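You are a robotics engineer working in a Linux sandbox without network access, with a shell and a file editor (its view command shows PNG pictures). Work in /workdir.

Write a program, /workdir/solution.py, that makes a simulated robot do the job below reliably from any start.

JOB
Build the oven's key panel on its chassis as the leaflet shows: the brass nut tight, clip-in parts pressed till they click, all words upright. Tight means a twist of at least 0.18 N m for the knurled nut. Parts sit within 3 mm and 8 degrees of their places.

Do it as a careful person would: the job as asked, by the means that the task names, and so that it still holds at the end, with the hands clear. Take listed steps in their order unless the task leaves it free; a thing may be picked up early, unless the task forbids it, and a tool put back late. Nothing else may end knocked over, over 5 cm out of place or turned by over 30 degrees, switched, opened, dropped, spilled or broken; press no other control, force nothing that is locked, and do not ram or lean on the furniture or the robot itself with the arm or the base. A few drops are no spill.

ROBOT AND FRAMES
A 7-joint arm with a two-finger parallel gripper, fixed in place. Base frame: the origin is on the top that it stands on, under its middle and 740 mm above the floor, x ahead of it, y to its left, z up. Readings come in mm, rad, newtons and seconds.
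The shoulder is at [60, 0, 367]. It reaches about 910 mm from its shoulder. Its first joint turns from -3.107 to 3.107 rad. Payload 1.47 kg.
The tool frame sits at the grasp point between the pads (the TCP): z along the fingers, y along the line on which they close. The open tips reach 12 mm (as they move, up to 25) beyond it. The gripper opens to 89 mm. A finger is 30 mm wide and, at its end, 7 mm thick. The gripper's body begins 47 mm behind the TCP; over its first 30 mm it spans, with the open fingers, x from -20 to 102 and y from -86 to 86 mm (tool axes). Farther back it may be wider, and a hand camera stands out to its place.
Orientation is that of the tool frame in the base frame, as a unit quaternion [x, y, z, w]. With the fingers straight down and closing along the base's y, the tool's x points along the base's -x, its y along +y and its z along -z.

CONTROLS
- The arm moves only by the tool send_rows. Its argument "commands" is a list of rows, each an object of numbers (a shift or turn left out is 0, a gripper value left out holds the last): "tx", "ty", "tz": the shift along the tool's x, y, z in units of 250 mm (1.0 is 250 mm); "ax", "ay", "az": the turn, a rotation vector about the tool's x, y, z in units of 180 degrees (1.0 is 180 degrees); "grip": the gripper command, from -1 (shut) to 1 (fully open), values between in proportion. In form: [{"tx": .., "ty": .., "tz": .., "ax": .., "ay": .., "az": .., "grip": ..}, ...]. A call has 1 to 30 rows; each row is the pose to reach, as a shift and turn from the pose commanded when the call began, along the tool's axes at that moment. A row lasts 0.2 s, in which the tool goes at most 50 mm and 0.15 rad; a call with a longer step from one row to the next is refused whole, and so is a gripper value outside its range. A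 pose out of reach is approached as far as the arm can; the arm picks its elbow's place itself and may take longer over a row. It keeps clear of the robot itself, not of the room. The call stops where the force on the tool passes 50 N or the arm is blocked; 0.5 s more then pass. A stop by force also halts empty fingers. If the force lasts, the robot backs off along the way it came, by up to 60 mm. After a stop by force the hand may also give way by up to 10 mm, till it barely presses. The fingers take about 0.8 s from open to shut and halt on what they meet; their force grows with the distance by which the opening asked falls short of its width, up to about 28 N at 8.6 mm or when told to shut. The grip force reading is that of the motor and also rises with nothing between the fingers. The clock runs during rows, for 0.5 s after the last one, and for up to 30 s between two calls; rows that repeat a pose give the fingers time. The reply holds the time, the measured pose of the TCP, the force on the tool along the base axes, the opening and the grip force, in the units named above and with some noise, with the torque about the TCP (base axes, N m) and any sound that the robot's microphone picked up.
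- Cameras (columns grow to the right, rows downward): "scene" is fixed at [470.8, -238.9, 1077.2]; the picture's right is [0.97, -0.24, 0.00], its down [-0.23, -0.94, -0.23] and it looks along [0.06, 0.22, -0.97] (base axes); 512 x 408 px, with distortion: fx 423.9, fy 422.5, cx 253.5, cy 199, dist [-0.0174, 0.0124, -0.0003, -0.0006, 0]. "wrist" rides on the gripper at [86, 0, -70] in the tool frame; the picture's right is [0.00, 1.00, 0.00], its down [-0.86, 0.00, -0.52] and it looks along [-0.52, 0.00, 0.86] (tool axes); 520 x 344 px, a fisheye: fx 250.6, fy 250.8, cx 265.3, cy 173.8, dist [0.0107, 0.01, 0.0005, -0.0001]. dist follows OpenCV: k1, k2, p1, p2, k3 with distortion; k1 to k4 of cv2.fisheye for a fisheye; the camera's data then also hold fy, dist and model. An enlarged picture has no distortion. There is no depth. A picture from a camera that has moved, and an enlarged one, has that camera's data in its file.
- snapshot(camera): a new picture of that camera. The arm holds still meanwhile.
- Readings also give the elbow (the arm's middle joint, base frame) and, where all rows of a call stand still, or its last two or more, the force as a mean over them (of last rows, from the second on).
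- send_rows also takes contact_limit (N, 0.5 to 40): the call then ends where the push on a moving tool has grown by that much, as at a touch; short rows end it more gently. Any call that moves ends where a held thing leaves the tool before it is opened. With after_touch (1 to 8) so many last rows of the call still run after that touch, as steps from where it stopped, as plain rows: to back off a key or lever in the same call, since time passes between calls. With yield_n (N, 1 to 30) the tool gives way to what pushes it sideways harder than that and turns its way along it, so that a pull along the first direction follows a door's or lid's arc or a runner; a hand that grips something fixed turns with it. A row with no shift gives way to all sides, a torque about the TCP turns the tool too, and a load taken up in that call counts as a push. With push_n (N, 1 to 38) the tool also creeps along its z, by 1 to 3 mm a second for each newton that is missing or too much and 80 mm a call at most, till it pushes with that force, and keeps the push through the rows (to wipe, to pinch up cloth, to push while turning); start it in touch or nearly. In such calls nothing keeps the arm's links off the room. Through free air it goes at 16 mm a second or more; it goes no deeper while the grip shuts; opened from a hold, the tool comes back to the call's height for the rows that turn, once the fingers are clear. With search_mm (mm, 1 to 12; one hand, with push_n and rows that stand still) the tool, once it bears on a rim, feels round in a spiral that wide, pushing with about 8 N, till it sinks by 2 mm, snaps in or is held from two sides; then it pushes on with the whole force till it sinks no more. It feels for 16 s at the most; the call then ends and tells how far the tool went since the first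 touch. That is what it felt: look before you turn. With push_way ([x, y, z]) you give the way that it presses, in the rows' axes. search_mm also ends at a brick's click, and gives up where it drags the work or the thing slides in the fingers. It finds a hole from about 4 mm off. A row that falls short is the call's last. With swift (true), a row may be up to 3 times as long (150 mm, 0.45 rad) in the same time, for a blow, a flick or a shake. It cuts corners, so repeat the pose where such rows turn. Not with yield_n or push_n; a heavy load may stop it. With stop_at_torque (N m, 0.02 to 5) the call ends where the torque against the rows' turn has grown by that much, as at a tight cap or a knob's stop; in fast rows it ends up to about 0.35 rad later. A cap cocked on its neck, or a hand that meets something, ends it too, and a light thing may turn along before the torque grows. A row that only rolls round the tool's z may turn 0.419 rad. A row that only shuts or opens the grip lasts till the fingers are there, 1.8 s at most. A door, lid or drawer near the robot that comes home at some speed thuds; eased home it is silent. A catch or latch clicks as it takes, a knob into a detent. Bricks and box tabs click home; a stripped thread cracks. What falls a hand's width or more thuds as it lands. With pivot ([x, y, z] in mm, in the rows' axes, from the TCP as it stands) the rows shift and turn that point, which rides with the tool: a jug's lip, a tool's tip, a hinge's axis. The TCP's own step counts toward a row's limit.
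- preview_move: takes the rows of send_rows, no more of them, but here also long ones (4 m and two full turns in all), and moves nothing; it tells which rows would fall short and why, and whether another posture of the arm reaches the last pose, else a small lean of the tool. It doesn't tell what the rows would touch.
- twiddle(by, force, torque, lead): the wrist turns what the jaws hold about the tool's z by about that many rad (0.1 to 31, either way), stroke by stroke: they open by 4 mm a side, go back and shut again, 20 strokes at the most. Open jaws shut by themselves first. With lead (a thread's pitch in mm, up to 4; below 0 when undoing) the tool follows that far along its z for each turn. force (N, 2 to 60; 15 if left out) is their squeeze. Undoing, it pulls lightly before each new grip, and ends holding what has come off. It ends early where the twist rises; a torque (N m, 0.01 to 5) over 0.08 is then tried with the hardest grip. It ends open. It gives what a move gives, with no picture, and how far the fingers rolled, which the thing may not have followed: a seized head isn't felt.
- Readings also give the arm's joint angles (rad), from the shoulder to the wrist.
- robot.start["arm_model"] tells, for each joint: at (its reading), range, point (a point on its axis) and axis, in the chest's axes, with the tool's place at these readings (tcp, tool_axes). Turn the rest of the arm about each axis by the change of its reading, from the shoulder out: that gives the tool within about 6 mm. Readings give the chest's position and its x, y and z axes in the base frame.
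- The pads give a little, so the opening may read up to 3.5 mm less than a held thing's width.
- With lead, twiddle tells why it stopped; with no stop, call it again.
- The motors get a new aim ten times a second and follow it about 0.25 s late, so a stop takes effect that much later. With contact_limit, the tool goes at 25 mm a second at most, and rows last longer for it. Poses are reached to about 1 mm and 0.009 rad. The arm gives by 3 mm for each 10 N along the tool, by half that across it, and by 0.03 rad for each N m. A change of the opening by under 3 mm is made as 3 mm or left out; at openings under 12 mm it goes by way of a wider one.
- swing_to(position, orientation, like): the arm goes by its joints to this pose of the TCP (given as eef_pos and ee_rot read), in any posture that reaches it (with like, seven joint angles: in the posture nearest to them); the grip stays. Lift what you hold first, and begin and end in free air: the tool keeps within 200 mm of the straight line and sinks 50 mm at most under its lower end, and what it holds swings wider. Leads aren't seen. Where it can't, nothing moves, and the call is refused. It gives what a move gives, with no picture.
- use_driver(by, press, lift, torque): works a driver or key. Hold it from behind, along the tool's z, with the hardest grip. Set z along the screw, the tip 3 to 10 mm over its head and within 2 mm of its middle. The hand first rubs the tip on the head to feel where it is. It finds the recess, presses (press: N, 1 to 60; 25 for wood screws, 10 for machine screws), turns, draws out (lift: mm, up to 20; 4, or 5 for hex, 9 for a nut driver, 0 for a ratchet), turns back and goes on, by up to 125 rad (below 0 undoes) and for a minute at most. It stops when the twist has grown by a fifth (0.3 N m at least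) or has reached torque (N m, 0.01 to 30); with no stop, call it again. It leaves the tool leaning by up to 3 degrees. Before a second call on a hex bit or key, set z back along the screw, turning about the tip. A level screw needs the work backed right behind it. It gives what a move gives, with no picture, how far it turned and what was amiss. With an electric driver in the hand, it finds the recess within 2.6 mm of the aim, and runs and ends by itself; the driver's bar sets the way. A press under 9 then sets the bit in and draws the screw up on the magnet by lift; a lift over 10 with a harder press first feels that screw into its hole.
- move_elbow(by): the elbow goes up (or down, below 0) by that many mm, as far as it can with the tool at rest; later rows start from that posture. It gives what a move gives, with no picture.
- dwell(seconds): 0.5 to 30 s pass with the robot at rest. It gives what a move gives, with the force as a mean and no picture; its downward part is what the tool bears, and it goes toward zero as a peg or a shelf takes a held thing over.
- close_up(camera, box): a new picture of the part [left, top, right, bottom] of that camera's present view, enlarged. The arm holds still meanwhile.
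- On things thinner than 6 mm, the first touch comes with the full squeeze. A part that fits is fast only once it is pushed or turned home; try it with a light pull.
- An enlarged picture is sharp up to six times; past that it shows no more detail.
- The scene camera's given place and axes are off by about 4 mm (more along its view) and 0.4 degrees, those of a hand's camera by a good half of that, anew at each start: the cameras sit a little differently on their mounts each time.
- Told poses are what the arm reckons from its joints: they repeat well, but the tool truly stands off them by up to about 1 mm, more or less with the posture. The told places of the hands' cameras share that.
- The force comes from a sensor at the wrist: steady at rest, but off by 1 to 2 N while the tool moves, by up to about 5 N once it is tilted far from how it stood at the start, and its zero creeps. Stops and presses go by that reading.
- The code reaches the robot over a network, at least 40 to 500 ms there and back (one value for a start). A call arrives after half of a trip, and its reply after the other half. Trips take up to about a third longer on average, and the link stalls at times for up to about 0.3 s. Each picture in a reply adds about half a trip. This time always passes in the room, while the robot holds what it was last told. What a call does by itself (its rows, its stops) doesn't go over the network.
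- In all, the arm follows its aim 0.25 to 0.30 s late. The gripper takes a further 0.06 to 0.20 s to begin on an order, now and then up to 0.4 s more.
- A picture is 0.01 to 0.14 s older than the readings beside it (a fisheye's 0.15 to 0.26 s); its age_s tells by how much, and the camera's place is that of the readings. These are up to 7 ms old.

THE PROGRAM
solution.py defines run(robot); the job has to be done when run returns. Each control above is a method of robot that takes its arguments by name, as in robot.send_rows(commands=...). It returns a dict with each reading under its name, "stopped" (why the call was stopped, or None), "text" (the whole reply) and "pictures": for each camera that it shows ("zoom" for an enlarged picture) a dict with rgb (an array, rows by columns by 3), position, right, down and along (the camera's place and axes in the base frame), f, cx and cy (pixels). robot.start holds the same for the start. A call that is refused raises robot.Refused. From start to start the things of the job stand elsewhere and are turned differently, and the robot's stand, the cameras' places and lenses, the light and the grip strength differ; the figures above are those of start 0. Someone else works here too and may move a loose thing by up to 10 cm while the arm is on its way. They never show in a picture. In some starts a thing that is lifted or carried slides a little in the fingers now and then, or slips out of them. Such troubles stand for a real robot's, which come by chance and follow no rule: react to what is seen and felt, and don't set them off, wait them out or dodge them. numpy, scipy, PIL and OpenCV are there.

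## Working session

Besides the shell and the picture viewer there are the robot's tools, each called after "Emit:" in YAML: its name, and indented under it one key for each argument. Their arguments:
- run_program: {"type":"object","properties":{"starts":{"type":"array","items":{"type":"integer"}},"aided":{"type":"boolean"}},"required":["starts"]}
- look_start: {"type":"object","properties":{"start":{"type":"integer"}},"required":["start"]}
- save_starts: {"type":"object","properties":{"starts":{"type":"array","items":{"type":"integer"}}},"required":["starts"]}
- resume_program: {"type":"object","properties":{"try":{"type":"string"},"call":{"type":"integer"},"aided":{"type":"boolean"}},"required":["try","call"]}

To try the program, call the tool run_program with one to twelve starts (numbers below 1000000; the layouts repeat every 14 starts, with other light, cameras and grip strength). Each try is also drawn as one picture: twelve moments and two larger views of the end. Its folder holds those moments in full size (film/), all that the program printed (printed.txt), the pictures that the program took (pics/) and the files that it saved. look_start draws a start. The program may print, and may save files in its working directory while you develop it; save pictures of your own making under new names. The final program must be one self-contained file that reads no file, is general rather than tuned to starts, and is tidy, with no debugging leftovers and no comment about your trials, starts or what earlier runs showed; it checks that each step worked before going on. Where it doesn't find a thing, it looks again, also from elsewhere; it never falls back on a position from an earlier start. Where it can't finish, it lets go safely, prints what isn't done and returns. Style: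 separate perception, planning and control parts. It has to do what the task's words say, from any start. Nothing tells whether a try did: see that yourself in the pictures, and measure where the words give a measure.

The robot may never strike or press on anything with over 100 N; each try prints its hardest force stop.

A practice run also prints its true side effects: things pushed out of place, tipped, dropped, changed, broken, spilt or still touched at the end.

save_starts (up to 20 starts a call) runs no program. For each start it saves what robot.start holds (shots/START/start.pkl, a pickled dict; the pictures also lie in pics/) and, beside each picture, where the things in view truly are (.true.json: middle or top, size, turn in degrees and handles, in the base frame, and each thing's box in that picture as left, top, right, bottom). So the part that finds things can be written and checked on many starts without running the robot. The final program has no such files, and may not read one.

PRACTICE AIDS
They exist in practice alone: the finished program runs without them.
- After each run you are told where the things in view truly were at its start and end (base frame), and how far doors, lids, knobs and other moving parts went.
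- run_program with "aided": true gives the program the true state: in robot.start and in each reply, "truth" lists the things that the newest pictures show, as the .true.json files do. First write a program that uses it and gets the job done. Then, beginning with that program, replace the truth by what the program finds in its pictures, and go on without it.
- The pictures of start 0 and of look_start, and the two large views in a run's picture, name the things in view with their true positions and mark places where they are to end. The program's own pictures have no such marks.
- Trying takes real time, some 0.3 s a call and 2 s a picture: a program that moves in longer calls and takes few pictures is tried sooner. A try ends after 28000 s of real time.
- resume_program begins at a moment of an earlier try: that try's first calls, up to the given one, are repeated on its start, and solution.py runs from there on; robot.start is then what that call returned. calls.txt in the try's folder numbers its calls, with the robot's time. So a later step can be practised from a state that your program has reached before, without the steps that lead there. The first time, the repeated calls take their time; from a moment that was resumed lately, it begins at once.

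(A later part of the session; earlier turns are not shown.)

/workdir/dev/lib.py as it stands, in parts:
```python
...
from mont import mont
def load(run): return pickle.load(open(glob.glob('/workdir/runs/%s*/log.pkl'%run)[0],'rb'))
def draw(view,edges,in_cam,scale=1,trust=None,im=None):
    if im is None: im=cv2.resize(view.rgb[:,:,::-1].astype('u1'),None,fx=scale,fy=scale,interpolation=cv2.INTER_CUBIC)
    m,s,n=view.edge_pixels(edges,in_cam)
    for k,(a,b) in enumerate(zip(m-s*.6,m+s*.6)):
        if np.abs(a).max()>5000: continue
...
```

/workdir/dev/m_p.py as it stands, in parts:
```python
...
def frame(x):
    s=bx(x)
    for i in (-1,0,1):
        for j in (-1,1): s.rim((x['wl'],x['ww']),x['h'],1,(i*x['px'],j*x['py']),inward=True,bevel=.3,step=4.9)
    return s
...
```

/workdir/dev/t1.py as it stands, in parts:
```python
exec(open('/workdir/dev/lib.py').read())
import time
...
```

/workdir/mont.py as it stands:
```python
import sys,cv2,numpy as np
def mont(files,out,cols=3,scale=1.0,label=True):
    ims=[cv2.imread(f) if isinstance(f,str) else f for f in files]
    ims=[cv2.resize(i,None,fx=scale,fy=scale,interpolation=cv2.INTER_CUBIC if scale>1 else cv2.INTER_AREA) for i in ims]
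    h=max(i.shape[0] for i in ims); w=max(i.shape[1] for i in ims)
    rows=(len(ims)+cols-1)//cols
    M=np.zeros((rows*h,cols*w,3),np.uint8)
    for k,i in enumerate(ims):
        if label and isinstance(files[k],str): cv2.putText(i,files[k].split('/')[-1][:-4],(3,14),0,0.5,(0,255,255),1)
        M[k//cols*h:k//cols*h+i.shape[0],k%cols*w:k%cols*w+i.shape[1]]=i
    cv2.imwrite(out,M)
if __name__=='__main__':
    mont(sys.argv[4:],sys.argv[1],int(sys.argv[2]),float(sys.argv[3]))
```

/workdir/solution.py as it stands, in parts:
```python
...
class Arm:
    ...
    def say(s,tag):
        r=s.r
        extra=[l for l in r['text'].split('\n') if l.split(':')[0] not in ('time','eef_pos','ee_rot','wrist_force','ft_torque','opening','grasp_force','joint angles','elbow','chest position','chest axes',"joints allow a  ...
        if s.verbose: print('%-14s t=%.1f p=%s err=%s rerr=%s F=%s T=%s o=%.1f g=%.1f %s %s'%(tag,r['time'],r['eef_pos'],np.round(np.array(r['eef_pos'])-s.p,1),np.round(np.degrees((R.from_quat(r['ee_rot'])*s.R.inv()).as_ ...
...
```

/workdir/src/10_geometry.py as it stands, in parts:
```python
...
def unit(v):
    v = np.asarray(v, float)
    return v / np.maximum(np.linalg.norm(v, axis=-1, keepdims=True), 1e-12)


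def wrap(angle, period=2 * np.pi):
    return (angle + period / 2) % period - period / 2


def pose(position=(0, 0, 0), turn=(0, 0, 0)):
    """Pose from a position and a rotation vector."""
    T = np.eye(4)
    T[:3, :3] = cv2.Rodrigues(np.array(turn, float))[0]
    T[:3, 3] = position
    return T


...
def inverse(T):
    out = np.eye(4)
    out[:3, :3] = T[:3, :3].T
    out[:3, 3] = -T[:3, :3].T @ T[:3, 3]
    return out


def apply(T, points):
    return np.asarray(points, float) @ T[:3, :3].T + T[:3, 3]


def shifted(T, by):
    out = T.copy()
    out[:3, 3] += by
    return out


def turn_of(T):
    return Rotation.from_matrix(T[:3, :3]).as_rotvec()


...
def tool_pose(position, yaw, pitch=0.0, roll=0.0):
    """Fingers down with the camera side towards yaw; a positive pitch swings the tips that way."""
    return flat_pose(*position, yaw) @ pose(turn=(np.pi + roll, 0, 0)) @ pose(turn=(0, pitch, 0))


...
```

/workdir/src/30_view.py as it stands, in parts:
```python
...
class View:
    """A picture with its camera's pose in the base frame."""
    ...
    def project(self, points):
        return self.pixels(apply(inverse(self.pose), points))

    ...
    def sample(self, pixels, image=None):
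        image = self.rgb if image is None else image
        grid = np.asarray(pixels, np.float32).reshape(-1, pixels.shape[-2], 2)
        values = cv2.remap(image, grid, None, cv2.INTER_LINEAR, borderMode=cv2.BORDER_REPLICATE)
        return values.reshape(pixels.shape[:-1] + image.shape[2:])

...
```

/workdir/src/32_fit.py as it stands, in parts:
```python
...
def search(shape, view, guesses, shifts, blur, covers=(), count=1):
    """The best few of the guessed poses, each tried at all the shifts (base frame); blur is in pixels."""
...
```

View /workdir/v/a.png

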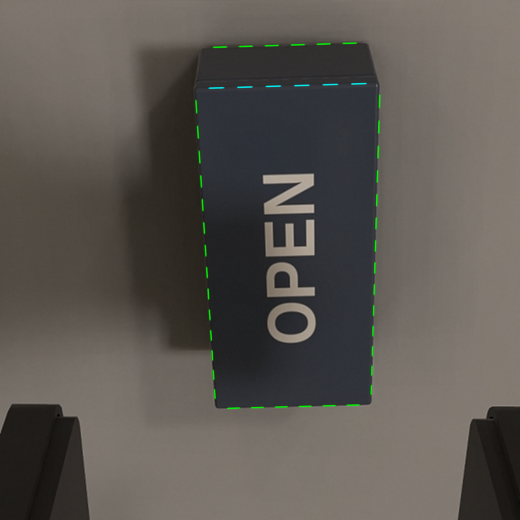

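```bash
cd /workdir && cat > src/50_kinematics.py <<'E'


# =============================================================================
# Planning: what the arm reaches, what the hand would meet, and how to take a part
# =============================================================================

class Kinematics:
    """The arm's joints, from the model that the robot gives at the start."""

    FREE = [0, 1, 3, 4, 5, 6]    # the third joint stays at zero, which keeps the elbow up

    def __init__(self, start):
        model = start["arm_model"]
        chest = pose(start["chest position"])
        chest[:3, :3] = np.transpose(start["chest axes"])
        self.zero, self.limits = np.array(model["at"]), np.array(model["range"])
        self.points, self.axes = apply(chest, model["point"]), unit(model["axis"]) @ chest[:3, :3].T
        self.tool = pose(apply(chest, model["tcp"]))
        self.tool[:3, :3] = chest[:3, :3] @ Rotation.from_matrix(np.transpose(model["tool_axes"])).as_matrix()

    def forward(self, joints):
        """Tool poses, joint points and joint axes for rows of joint angles."""
        T = np.tile(np.eye(4), (len(joints), 1, 1))
        points, axes = [], []
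        for point, axis, angle in zip(self.points, self.axes, (joints - self.zero).T):
            points.append(T[:, :3, :3] @ point + T[:, :3, 3])
            axes.append(T[:, :3, :3] @ axis)
            step = np.tile(np.eye(4), (len(joints), 1, 1))
            step[:, :3, :3] = Rotation.from_rotvec(angle[:, None] * axis).as_matrix()
            step[:, :3, 3] = point - step[:, :3, :3] @ point
            T = T @ step
        return T @ self.tool, np.stack(points, 1), np.stack(axes, 1)

    def solve(self, goals):
        """Joint angles for tool poses, and whether each is reached with something to spare."""
        goals = np.reshape(goals, (-1, 4, 4))
        wrist = goals[:, :3, 3] - 200 * goals[:, :3, 2] - self.points[0]
        joints = np.tile([0.0, 0.4, 0.0, 2.0, 0.0, 0.8, 0.0], (len(goals), 1))
        joints[:, 0] = np.arctan2(wrist[:, 1], wrist[:, 0])
        joints[:, 6] = wrap(joints[:, 0] - np.arctan2(goals[:, 1, 1], goals[:, 0, 1]) + np.pi / 2)
        for _ in range(30):
            tools, points, axes = self.forward(joints)
            turn = Rotation.from_matrix(goals[:, :3, :3] @ tools[:, :3, :3].transpose(0, 2, 1)).as_rotvec()
            miss = np.c_[goals[:, :3, 3] - tools[:, :3, 3], 300 * turn]
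            if np.abs(miss).max() < 0.05:
                break
            slopes = np.concatenate([np.cross(axes, tools[:, None, :3, 3] - points), 300 * axes], 2)[:, self.FREE]
            step = np.linalg.solve(slopes @ slopes.transpose(0, 2, 1) + 100 * np.eye(6), slopes @ miss[..., None])[..., 0]
            joints[:, self.FREE] += step / np.maximum(np.abs(step).max(1, keepdims=True) / 0.5, 1)
        joints[:, 6] = wrap(joints[:, 6])
        shoulder, elbow, wrist = points[:, 1], points[:, 3], points[:, 5]
        length = lambda v: np.linalg.norm(v, axis=1)
        spare = length(elbow - shoulder) + length(wrist - elbow) - length(wrist - shoulder)
        within = ((joints > self.limits[:, 0] + 0.08) & (joints < self.limits[:, 1] - 0.08)).all(1)
        return joints, within & (length(miss) < 1.0) & (spare > 8)
E
cat > src/70_arm.py <<'E'


# =============================================================================
# Control: the arm
# =============================================================================

class Setback(Exception):
    """A step did not go as planned; it may be tried again."""


class Arm:
    """The robot's controls, with a record of the commanded pose that rows start from."""

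    def __init__(self, robot):
        self.robot, self.reading = robot, robot.start
        self.kinematics = Kinematics(robot.start)
        self.aim = self.tool
        self.lens = View(robot.start["pictures"]["wrist"])
        self.mount = inverse(self.tool) @ self.lens.told
        self.correction = np.eye(4)
        self.heard = ""

    @property
    def tool(self):
        return pose(self.reading["eef_pos"], Rotation.from_quat(self.reading["ee_rot"]).as_rotvec())

    @property
    def opening(self):
        return self.reading["opening"]

    @property
    def force(self):
        return np.array(self.reading.get("mean force", self.reading["wrist_force"]))

    def call(self, control, **arguments):
        try:
            reply = getattr(self.robot, control)(**arguments)
        except self.robot.Refused as refusal:
            raise Setback(f"{control} was refused: {refusal}") from None
        if "eef_pos" in reply:
            self.reading = reply
        self.heard += " ".join(re.findall(r"click|thud|crack", reply["text"])) + " "
        return reply

    def rows(self, goal, step=45.0, hold=0):
        """Rows that lead in a straight line from the commanded pose to the goal, and stay there."""
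        change = inverse(self.aim) @ goal
        shift, turn = change[:3, 3], turn_of(change)
        count = int(max(1, np.ceil(np.linalg.norm(shift) / step), np.ceil(np.linalg.norm(turn) / 0.14)))
        shares = np.minimum(np.arange(1, count + hold + 1) / count, 1.0)
        return [dict(zip(("tx", "ty", "tz", "ax", "ay", "az"), (np.r_[shift / 250, turn / np.pi] * share).tolist()))
                for share in shares]

    def move(self, goal=None, opening=None, step=45.0, hold=0, **options):
        """Go in a straight line; returns whether the goal was reached without a stop."""
        goal = self.aim if goal is None else goal
        rows = self.rows(goal, step, hold)
        if len(rows) > 30:
            change = inverse(self.aim) @ goal
            halfway = self.aim @ pose(change[:3, 3] / 2, turn_of(change) / 2)
            return self.move(halfway, opening, step, **options) and self.move(goal, opening, step, hold, **options)
        if opening is not None:
            rows = [dict(row, grip=float(np.clip(2 * opening / FULL_OPENING - 1, -1, 1))) for row in rows]
        reply = self.call("send_rows", commands=rows, **options)
        arrived = not reply["stopped"] and "out of reach" not in reply["text"]
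        self.aim = goal if arrived and "push_n" not in options else self.tool
        return arrived

    def swing(self, goal, joints):
        reply = self.call("swing_to", position=goal[:3, 3].tolist(), like=joints.tolist(),
                          orientation=Rotation.from_matrix(goal[:3, :3]).as_quat().tolist())
        self.aim = self.tool if reply["stopped"] else goal
        if reply["stopped"]:
            raise Setback(f"the arm was stopped on its way: {reply['stopped']}")

    def rest(self, seconds=0.5):
        self.call("dwell", seconds=seconds)

    def look(self, points=None):
        """A picture from the hand camera: the whole view, or an enlargement that holds these points."""
        if points is None:
            return View(self.call("snapshot", camera="wrist")["pictures"]["wrist"], self.correction)
        pixels = self.lens.pixels(apply(inverse(self.tool @ self.mount @ self.correction), points))
        middle, half = (pixels.max(0) + pixels.min(0)) / 2, np.maximum(np.ptp(pixels, axis=0) / 2, 40)
        middle = np.clip(middle, 20, self.lens.size - 20)
        box = np.r_[np.maximum(middle - half, 0), np.minimum(middle + half, self.lens.size - 1)]
        reply = self.call("close_up", camera="wrist", box=[int(value) for value in np.round(box)])
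        return View(reply["pictures"]["zoom"], self.correction)
E
cat >> src/20_product.py <<'E'


# The hand, in the tool frame.

FULL_OPENING = 89.0
FINGER_WIDTH, FINGER_END, FINGER_BODY = 30.0, 7.0, 13.0


def tip_reach(opening):
    """How far the finger tips stand beyond the TCP; the fingers swing on links as they shut."""
    return np.sqrt(55.0 ** 2 - (opening / 2 - 9.0) ** 2) - 30.0
E
cat > dev/hooks.py <<'E'

# ---- dev hooks ----
import pickle,time
np.set_printoptions(precision=2,suppress=True,linewidth=200)
LOG=[]; TRUTH={}; VERB=[True]
_SKIP=('time','eef_pos','ee_rot','wrist_force','ft_torque','opening','grasp_force','joint angles','elbow','chest position','chest axes',"joints allow a turn about the tool's z of",'mean force','truth')
def note_truth(r):
    for t in r.get('truth') or []:
        key=t['name']
        if key=='coil spring':
            for k in ('spring0','spring1'):
                if k not in TRUTH or np.hypot(*(np.array(TRUTH[k]['centre'][:2])-t['centre'][:2]))<5: key=k;break
        TRUTH[key]=t
_call=Arm.call
NCALL=[0]
def _logged(self,control,**a):
    NCALL[0]+=1
    r=_call(self,control,**a); note_truth(r)
    if r.get('pictures'):
        p=list(r['pictures'].values())[0]
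        LOG.append(dict(n=NCALL[0],pic=p,tool=self.tool,o=self.opening,truth=r.get('truth'),corr=self.correction.copy(),tag=TAG[0]))
        if VERB[0]: print('%3d %s #%d %s'%(NCALL[0],control,len(LOG)-1,TAG[0]))
    elif VERB[0] and 'eef_pos' in r:
        extra=[l for l in r['text'].split('\n') if l.split(':')[0] not in _SKIP]
        print('%3d %-9s t=%.1f p=%s F=%s T=%s o=%.1f g=%.0f %s %s'%(NCALL[0],control,r['time'],r['eef_pos'],r.get('mean force',r['wrist_force']),r['ft_torque'],r['opening'],r['grasp_force'],{k:v for k,v in a.items() if k not in('commands','position','orientation','like')} or '',extra or ''))
    return r
Arm.call=_logged
TAG=['']
def dump():
    for e in LOG:
        p=e['pic']
        if 'rgb' in p: e['pic']=dict({k:v for k,v in p.items() if k!='rgb'},png=cv2.imencode('.png',np.asarray(p['rgb']))[1])
    pickle.dump(LOG,open('log.pkl','wb'))
E
python3 - <<'E'
s=open('/workdir/dev/lib.py').read()
s=s.replace("def load(run): return pickle.load(open(glob.glob('/workdir/runs/%s*/log.pkl'%run)[0],'rb'))",
"""def load(run):
    L=pickle.load(open(glob.glob('/workdir/runs/%s*/log.pkl'%run)[0],'rb'))
    for e in L:
        if 'png' in e['pic']: e['pic']['rgb']=cv2.imdecode(e['pic'].pop('png'),1)
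    return L""")
open('/workdir/dev/lib.py','w').write(s)
E
cat > dev/e5.py <<'E'
def run(robot):
    a=Arm(robot); note_truth(robot.start)
    def go(T):
        j,ok=a.kinematics.solve(T); print(j,ok); a.swing(T,j[0]); print('   real joints',a.reading['joint angles'])
    def cam_at(p,yaw,pitch):
        T=tool_pose((0,0,0),yaw,np.radians(pitch)); return shifted(T,np.array(p)-apply(T,a.mount[:3,3]))
    try:
        a.move(shifted(a.aim,(0,0,80)),opening=89)
        go(cam_at((600,-20,480),0,12)); a.rest(); TAG[0]='over'; v=a.look()
        print([k for k in a.reading])
        xs,ys=np.meshgrid(np.arange(300,800,2.),np.arange(-450,330,2.)); im=v.sample(v.project(np.stack([xs,ys,0*xs+13],-1)))
        r,g,b=im.transpose(2,0,1)+1
        m=ndimage.binary_opening((r/b>1.9)&(r/g>1.25)&(r/g<1.75)&(r>60),iterations=2); lab,n=ndimage.label(ndimage.binary_dilation(m,iterations=8))
        big=[k+1 for k in range(n) if (m&(lab==k+1)).sum()>250]; m&=np.isin(lab,big)
        cx,cy=(xs[m].min()+xs[m].max())/2,(ys[m].min()+ys[m].max())/2; print('chassis',cx,cy)
        for camx,x0,x1,pitch in ((330,60,340,0),(420,270,550,15),(640,480,760,15),(800,690,970,20)):
            go(cam_at((camx,cy,450),0,pitch)); a.rest()
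            for y0,y1 in ((-270,30),(-10,290)):
                TAG[0]='tile'; a.look(np.array([(x,cy+y,0) for x in (x0,x1) for y in (y0,y1)]))
            TAG[0]='wide'; a.look()
        go(cam_at((cx+100,cy+60,450),np.radians(90),35)); a.rest(); TAG[0]='leaf'; a.look()
    finally:
        print(TRUTH); dump()
E
cat src/*.py dev/hooks.py dev/e5.py > solution.py; python3 - <<'E'
exec(open('/workdir/dev/lib.py').read())
s=pickle.load(open('/workdir/shots/3/start.pkl','rb')); K=Kinematics(s)
import time; t=time.time()
G=[tool_pose((x,0,30),0,np.radians(p)) for x,p in ((500,0),(760,0),(775,0),(878,20),(878,30),(878,35),(160,-30),(250,0))]
print(*K.solve(G),time.time()-t)
L=load('005')
for e in L[4:60:9]:
    T=K.forward(np.array([e['j']]))[0][0]; print(T[:3,3]-e['p'],e['j'])
E
```

```text
[[-0.    0.56  0.    2.32  0.    0.26 -0.  ]
 [-0.    1.28  0.    0.88  0.    0.98 -0.  ]
 [-0.    1.42  0.    0.61  0.    1.11  0.  ]
 [-0.    1.45  0.    0.65  0.    0.68  0.  ]
 [-0.    1.64  0.    0.4   0.    0.57  0.  ]
 [-0.    1.49  0.    0.74  0.    0.3  -0.  ]
 [ 0.    0.3   0.    3.01  0.    0.36 -0.  ]
 [-0.    0.34  0.    3.12 -0.   -0.31  0.  ]] [ True  True False False False  True  True False] 0.010515928268432617
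[-0.41  0.05 -0.05] [0.78, -0.08, -0.92, 3.063, -0.49, 0.147, 1.672]
[ 0.14 -0.7   0.17] [-0.052, 0.319, 0.408, 2.616, -0.508, 0.265, -1.347]
[-0.29  0.    0.05] [1.157, 0.162, -0.438, 2.777, 0.297, 0.229, 1.885]
[-0.31 -0.15 -0.14] [-0.782, 0.169, 0.524, 2.775, -0.382, 0.236, -1.442]
[-0.19 -0.63 -0.52] [-0.084, 1.485, -0.126, 0.339, 0.127, 1.323, 1.147]
[-0.05 -0.01  0.25] [0.705, 0.906, -0.414, 1.494, 0.44, 0.838, 2.681]
[0.8  0.67 0.28] [-0.541, 0.862, 0.578, 1.728, -0.653, 0.75, -2.386]
```

Emit:
run_program:
  starts: [3]
  aided: true

```text
start 3: the program ran to its end; ended at 24 s after 27 calls; force stops 0; side effects: none; picture: runs/010_start3/film.png
truly, at the start (base frame, mm): scale ring middle [636.0, 56.0, 4.0], turned -14.0 degrees; coil spring middle [330.0, 130.0, 7.0], turned -94.0 degrees; coil spring middle [528.0, 102.0, 7.0], turned -89.0 degrees; display board middle [167.0, -26.0, 8.0], turned -180.0 degrees; display cover middle [157.0, 258.0, 10.0], turned -77.0 degrees; switch board middle [162.0, 120.0, 6.0], turned -134.0 degrees; key frame middle [277.0, 253.0, 9.0], turned -63.0 degrees; thaw key cap middle [352.0, 198.0, 8.0], turned 34.0 degrees; power key cap middle [735.0, 52.0, 8.0], turned 42.0 degrees; timer key cap middle [605.0, 211.0, 8.0], turned -92.0 degrees; minus key cap middle [681.0, 183.0, 8.0], turned 17.0 degrees; plate key cap middle [438.0, 308.0, 8.0], turned -106.0 degrees; plus key cap middle [747.0, 160.0, 8.0], turned 15.0 degrees; round beeper middle [234.0, -45.0, 7.0], turned -156.0 degrees; knurled nut middle [754.0, 274.0, 5.0], turned -170.0 degrees; timer knob middle [574.0, -55.0, 11.0], turned -117.0 degrees
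truly, at the end (base frame, mm): scale ring middle [636.0, 56.0, 4.0], turned -14.0 degrees; coil spring middle [330.0, 130.0, 7.0], turned -94.0 degrees; coil spring middle [528.0, 102.0, 7.0], turned -89.0 degrees; display board middle [167.0, -26.0, 8.0], turned -180.0 degrees; display cover middle [157.0, 258.0, 10.0], turned -77.0 degrees; switch board middle [162.0, 120.0, 6.0], turned -134.0 degrees; key frame middle [277.0, 253.0, 9.0], turned -63.0 degrees; thaw key cap middle [352.0, 198.0, 8.0], turned 34.0 degrees; power key cap middle [735.0, 52.0, 8.0], turned 42.0 degrees; timer key cap middle [605.0, 211.0, 8.0], turned -92.0 degrees; minus key cap middle [681.0, 183.0, 8.0], turned 17.0 degrees; plate key cap middle [438.0, 308.0, 8.0], turned -106.0 degrees; plus key cap middle [747.0, 160.0, 8.0], turned 15.0 degrees; round beeper middle [234.0, -45.0, 7.0], turned -156.0 degrees; knurled nut middle [754.0, 274.0, 5.0], turned -170.0 degrees; timer knob middle [574.0, -55.0, 11.0], turned -117.0 degrees
0.21, 0.14, 0.08] o=88.8 g=0 {'seconds': 0.5} 
 27 snapshot #13 leaf
{'scale ring': {'name': 'scale ring', 'centre': [636.0, 56.0, 4.0], 'size': [46.0, 46.0, 8.0], 'yaw': -14.0, 'tilt': 0, 'foot_top_z': [0.0, 8.0]}, 'spring0': {'name': 'coil spring', 'centre': [330.0, 130.0, 7.0], 'size': [11.0, 11.0, 14.0], 'yaw': -94.0, 'tilt': 0, 'foot_top_z': [0.0, 14.0]}, 'spring1': {'name': 'coil spring', 'centre': [528.0, 102.0, 7.0], 'size': [11.0, 11.0, 14.0], 'yaw': -89.0, 'tilt': 0, 'foot_top_z': [0.0, 14.0]}, 'display board': {'name': 'display board', 'centre': [167.0, -26.0, 8.0], 'size': [66.0, 28.0, 16.0], 'yaw': -180.0, 'tilt': 0, 'foot_top_z': [0.0, 16.0]}, 'display cover': {'name': 'display cover', 'centre': [157.0, 258.0, 10.0], 'size': [84.0, 44.0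, 20.0], 'yaw': -77.0, 'tilt': 0, 'foot_top_z': [0.0, 20.0]}, 'switch board': {'name': 'switch board', 'centre': [162.0, 120.0, 6.0], 'size': [72.0, 47.0, 12.0], 'yaw': -134.0, 'tilt': 0, 'foot_top_z': [0.0, 12.0]}, 'key frame': {'name': 'key frame', 'centre': [277.0, 253.0, 9.0], 'size': [88.0, 58.0, 18.0], 'yaw': -63.0, 'tilt': 0, 'foot_top_z': [0.0, 18.0]}, 'thaw key cap': {'name': 'thaw key cap', 'centre': [352.0, 198.0, 8.0], 'size': [20.0, 14.0, 16.0], 'yaw': 34.0, 'tilt': 0, 'foot_top_z': [0.0, 16.0]}, 'power key cap': {'name': 'power key cap', 'centre': [735.0, 52.0, 8.0], 'size': [20.0, 14.0, 16.0], 'yaw': 42.0, 'tilt': 0, 'foot_top_z': [0.0, 16.0]}, 'timer key cap': {'name': 'timer key cap', 'centre': [605.0, 211.0, 8.0], 'size': [20.0, 14.0, 16.0], 'yaw': -92.0, 'tilt': 0, 'foot_top_z': [0.0, 16.0]}, 'minus key cap': {'name': 'minus key cap', 'centre': [681.0, 183.0, 8.0], 'size': [20.0, 14.0, 16.0], 'yaw': 17.0, 'tilt': 0, 'foot_top_z': [0.0, 16.0]}, 'plate key cap': {'name': 'plate key cap', 'centre': [438.0, 308.0, 8.0], 'size': [20.0, 14.0, 16.0], 'yaw': -106.0, 'tilt': 0, 'foot_top_z': [0.0, 16.0]}, 'plus key cap': {'name': 'plus key cap', 'centre': [747.0, 160.0, 8.0], 'size': [20.0, 14.0, 16.0], 'yaw': 15.0, 'tilt': 0, 'foot_top_z': [0.0, 16.0]}, 'round beeper': {'name': 'round beeper', 'centre': [234.0, -45.0, 7.0], 'size': [14.0, 14.0, 13.0], 'yaw': -156.0, 'tilt': 0, 'foot_top_z': [0.0, 13.0]}, 'knurled nut': {'name': 'knurled nut', 'centre': [754.0, 274.0, 5.0], 'size': [26.0, 26.0, 9.0], 'yaw': -170.0, 'tilt': 0, 'foot_top_z': [0.0, 9.0]}, 'timer knob': {'name': 'timer knob', 'centre': [574.0, -55.0, 11.0], 'size': [37.0, 37.0, 21.0], 'yaw': -117.0, 'tilt': 0, 'foot_top_z': [0.0, 21.0]}}
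```

```bash
cd /workdir && cat > lm.py <<'E'
import sys,re
exec(open('/workdir/dev/lib.py').read())
L=load(sys.argv[1])
pat=sys.argv[2]; cols=int(sys.argv[3]); sc=float(sys.argv[4])
ims=[]
for i,e in enumerate(L):
    if re.search(pat,'#%d %s'%(i,e['tag'])):
        im=e['pic']['rgb'][:,:,::-1].copy(); cv2.putText(im,'%d %s'%(i,e['tag']),(3,16),0,0.55,(0,255,255),1); ims.append(im)
print(len(ims)); mont(ims,sys.argv[5] if len(sys.argv)>5 else 'v/a.png',cols,sc)
E
python3 lm.py 010 . 5 0.75; cut -c1-220 runs/010_start3/printed.txt | grep -v "^{" | head -30; sed -i 's/print(TRUTH); dump()/dump()/' dev/e5.py
```

```text
14
  1 send_rows t=1.1 p=[443.5, 140.8, 382.2] F=[0.2, 0.4, -0.6] T=[-0.07, 0.04, 0.0] o=88.8 g=0  
[[-0.05 -0.19  0.    2.11  0.01  1.01 -0.05]] [ True]
  2 swing_to  t=4.5 p=[531.0, -20.6, 392.4] F=[0.4, -0.2, -0.1] T=[0.0, 0.08, -0.03] o=88.8 g=0  
   real joints [-0.044, -0.183, -0.003, 2.108, 0.01, 1.009, -0.051]
  3 dwell     t=5.7 p=[530.8, -20.5, 392.6] F=[0.49, -0.13, -0.19] T=[0.0, 0.09, -0.02] o=88.8 g=0 {'seconds': 0.5} 
  4 snapshot #0 over
['stopped', 'text', 'time', 'eef_pos', 'ee_rot', 'wrist_force', 'mean force', 'ft_torque', 'opening', 'grasp_force', 'joint angles', 'elbow', 'chest position', 'chest axes', 'truth', 'pictures']
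chassis 508.0 143.0
[[ 0.66 -0.88  0.    2.58  0.    1.44  0.66]] [ True]
  5 swing_to  t=7.6 p=[244.0, 142.9, 378.7] F=[0.4, 0.0, 0.0] T=[-0.01, 0.06, 0.0] o=88.8 g=0  
   real joints [0.63, -0.887, 0.023, 2.587, 0.014, 1.436, 0.641]
  6 dwell     t=8.8 p=[244.1, 143.0, 378.6] F=[0.14, 0.04, -0.09] T=[-0.02, 0.01, 0.0] o=88.8 g=0 {'seconds': 0.5} 
  7 close_up #1 tile
  8 close_up #2 tile
  9 snapshot #3 wide
[[ 0.53 -0.71  0.    2.62 -0.16  1.    0.6 ]] [ True]
 10 swing_to  t=10.8 p=[356.0, 142.7, 359.5] F=[0.6, -0.3, -0.3] T=[0.04, 0.08, 0.0] o=88.8 g=0  
   real joints [0.524, -0.705, 0.003, 2.62, -0.15, 1.005, 0.588]
 11 dwell     t=12.0 p=[355.7, 142.8, 359.2] F=[0.59, -0.37, -0.3] T=[0.04, 0.09, -0.01] o=88.8 g=0 {'seconds': 0.5} 
 12 close_up #4 tile
 13 close_up #5 tile
 14 snapshot #6 wide
[[ 0.3   0.02  0.    2.   -0.1   0.87  0.35]] [ True]
 15 swing_to  t=14.5 p=[575.8, 142.5, 359.4] F=[0.6, -0.2, -0.3] T=[0.0, 0.1, -0.03] o=88.8 g=0  
   real joints [0.311, 0.019, -0.016, 2.004, -0.096, 0.871, 0.346]
 16 dwell     t=15.7 p=[575.8, 142.4, 358.9] F=[0.53, -0.12, -0.38] T=[-0.01, 0.09, -0.03] o=88.8 g=0 {'seconds': 0.5} 
 17 close_up #7 tile
 18 close_up #8 tile
 19 snapshot #9 wide
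[[ 0.23  0.54  0.    1.35 -0.1   0.92  0.27]] [ True]
```

View /workdir/v/a.png

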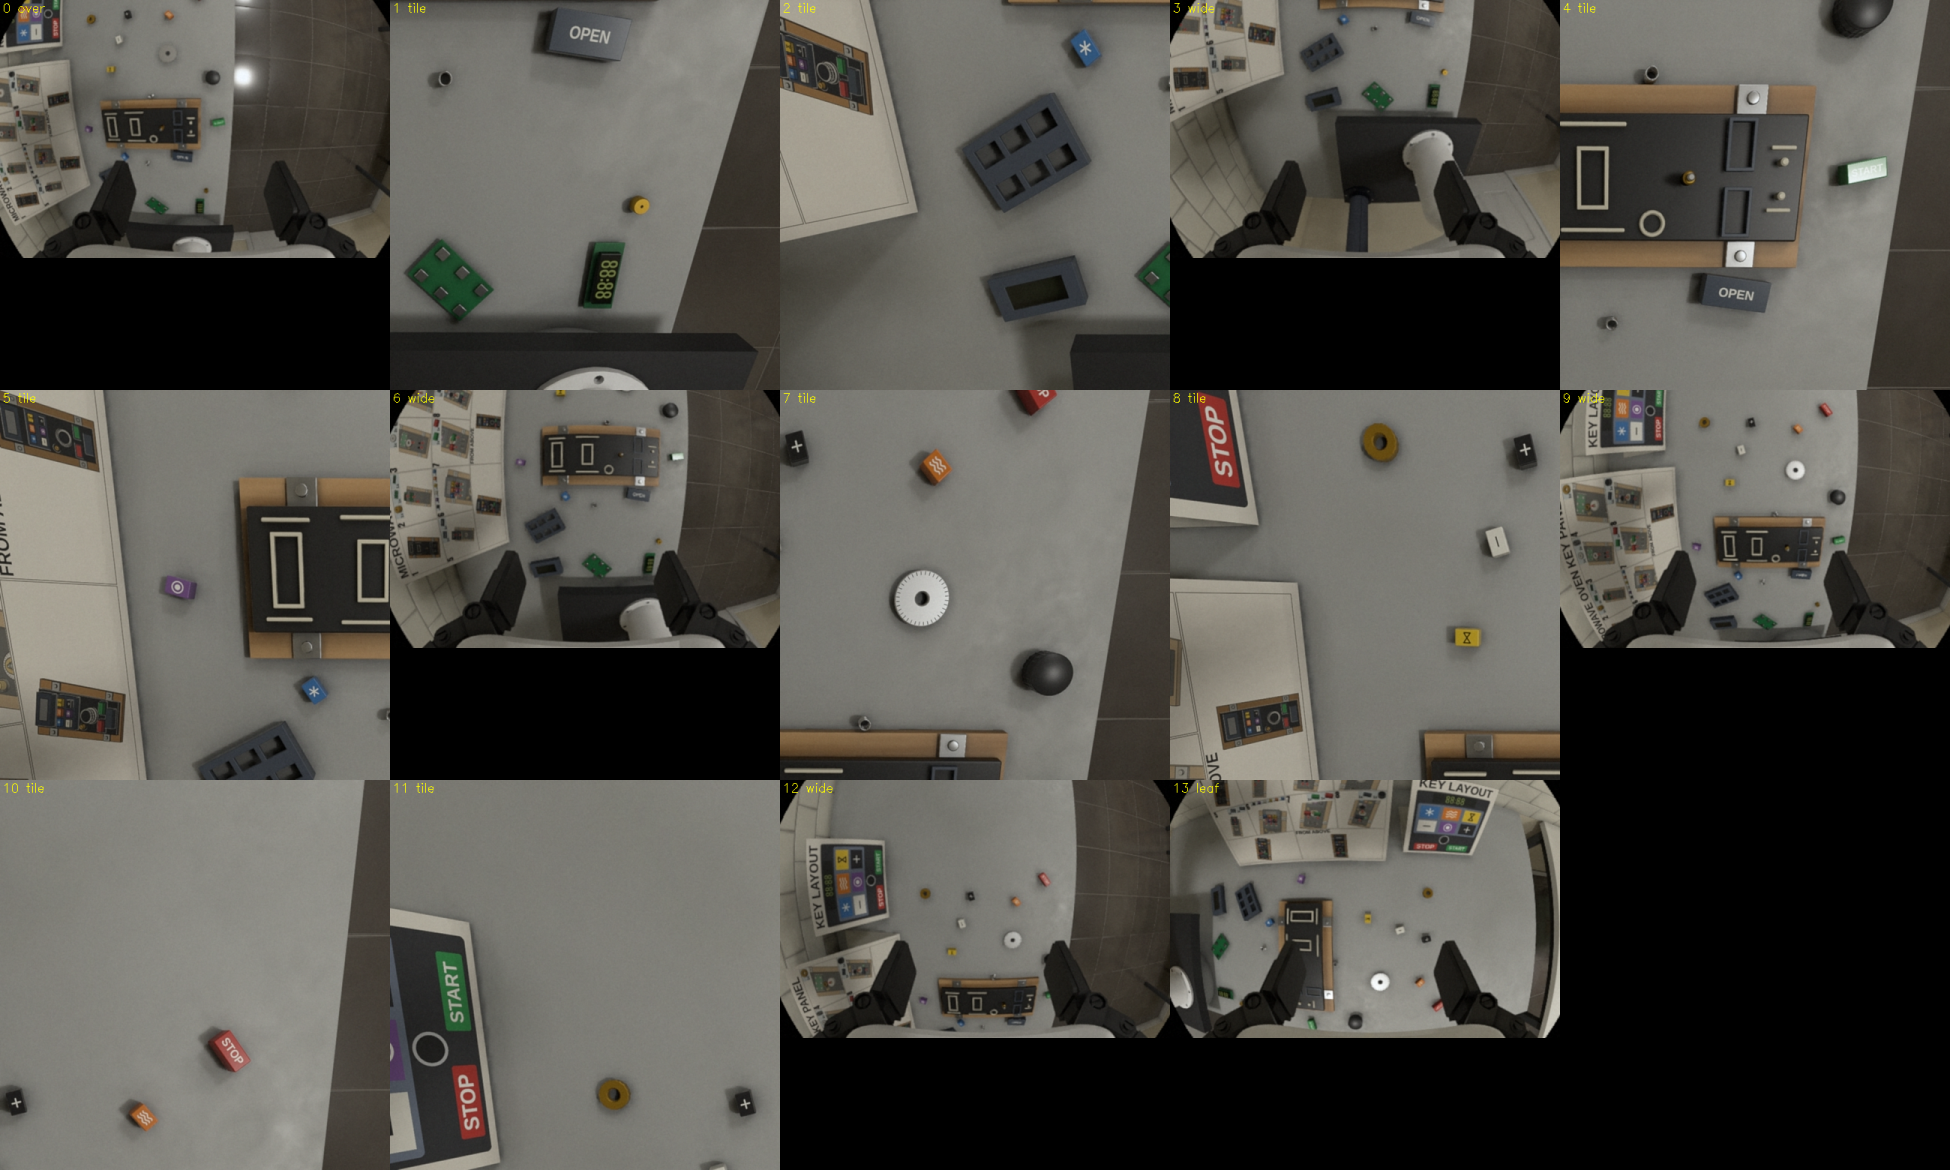

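```bash
cd /workdir && python3 - <<'E'
s=open('dev/hooks.py').read()
s=s.replace("LOG=[];","_tr=open('trace.txt','w')\ndef say(*a): print(*a,file=_tr,flush=True)\nLOG=[];").replace("print('%3d","say('%3d")
open('dev/hooks.py','w').write(s)
s=open('dev/e5.py').read().replace('print(','say(').replace("        say([k for k in a.reading])\n","")
s=s.replace("        dump()","        LOG[0]['all']=TRUTH; dump()")
open('dev/e5.py','w').write(s)
E
cat src/*.py dev/hooks.py dev/e5.py > solution.py
```

```text
(no output)
```

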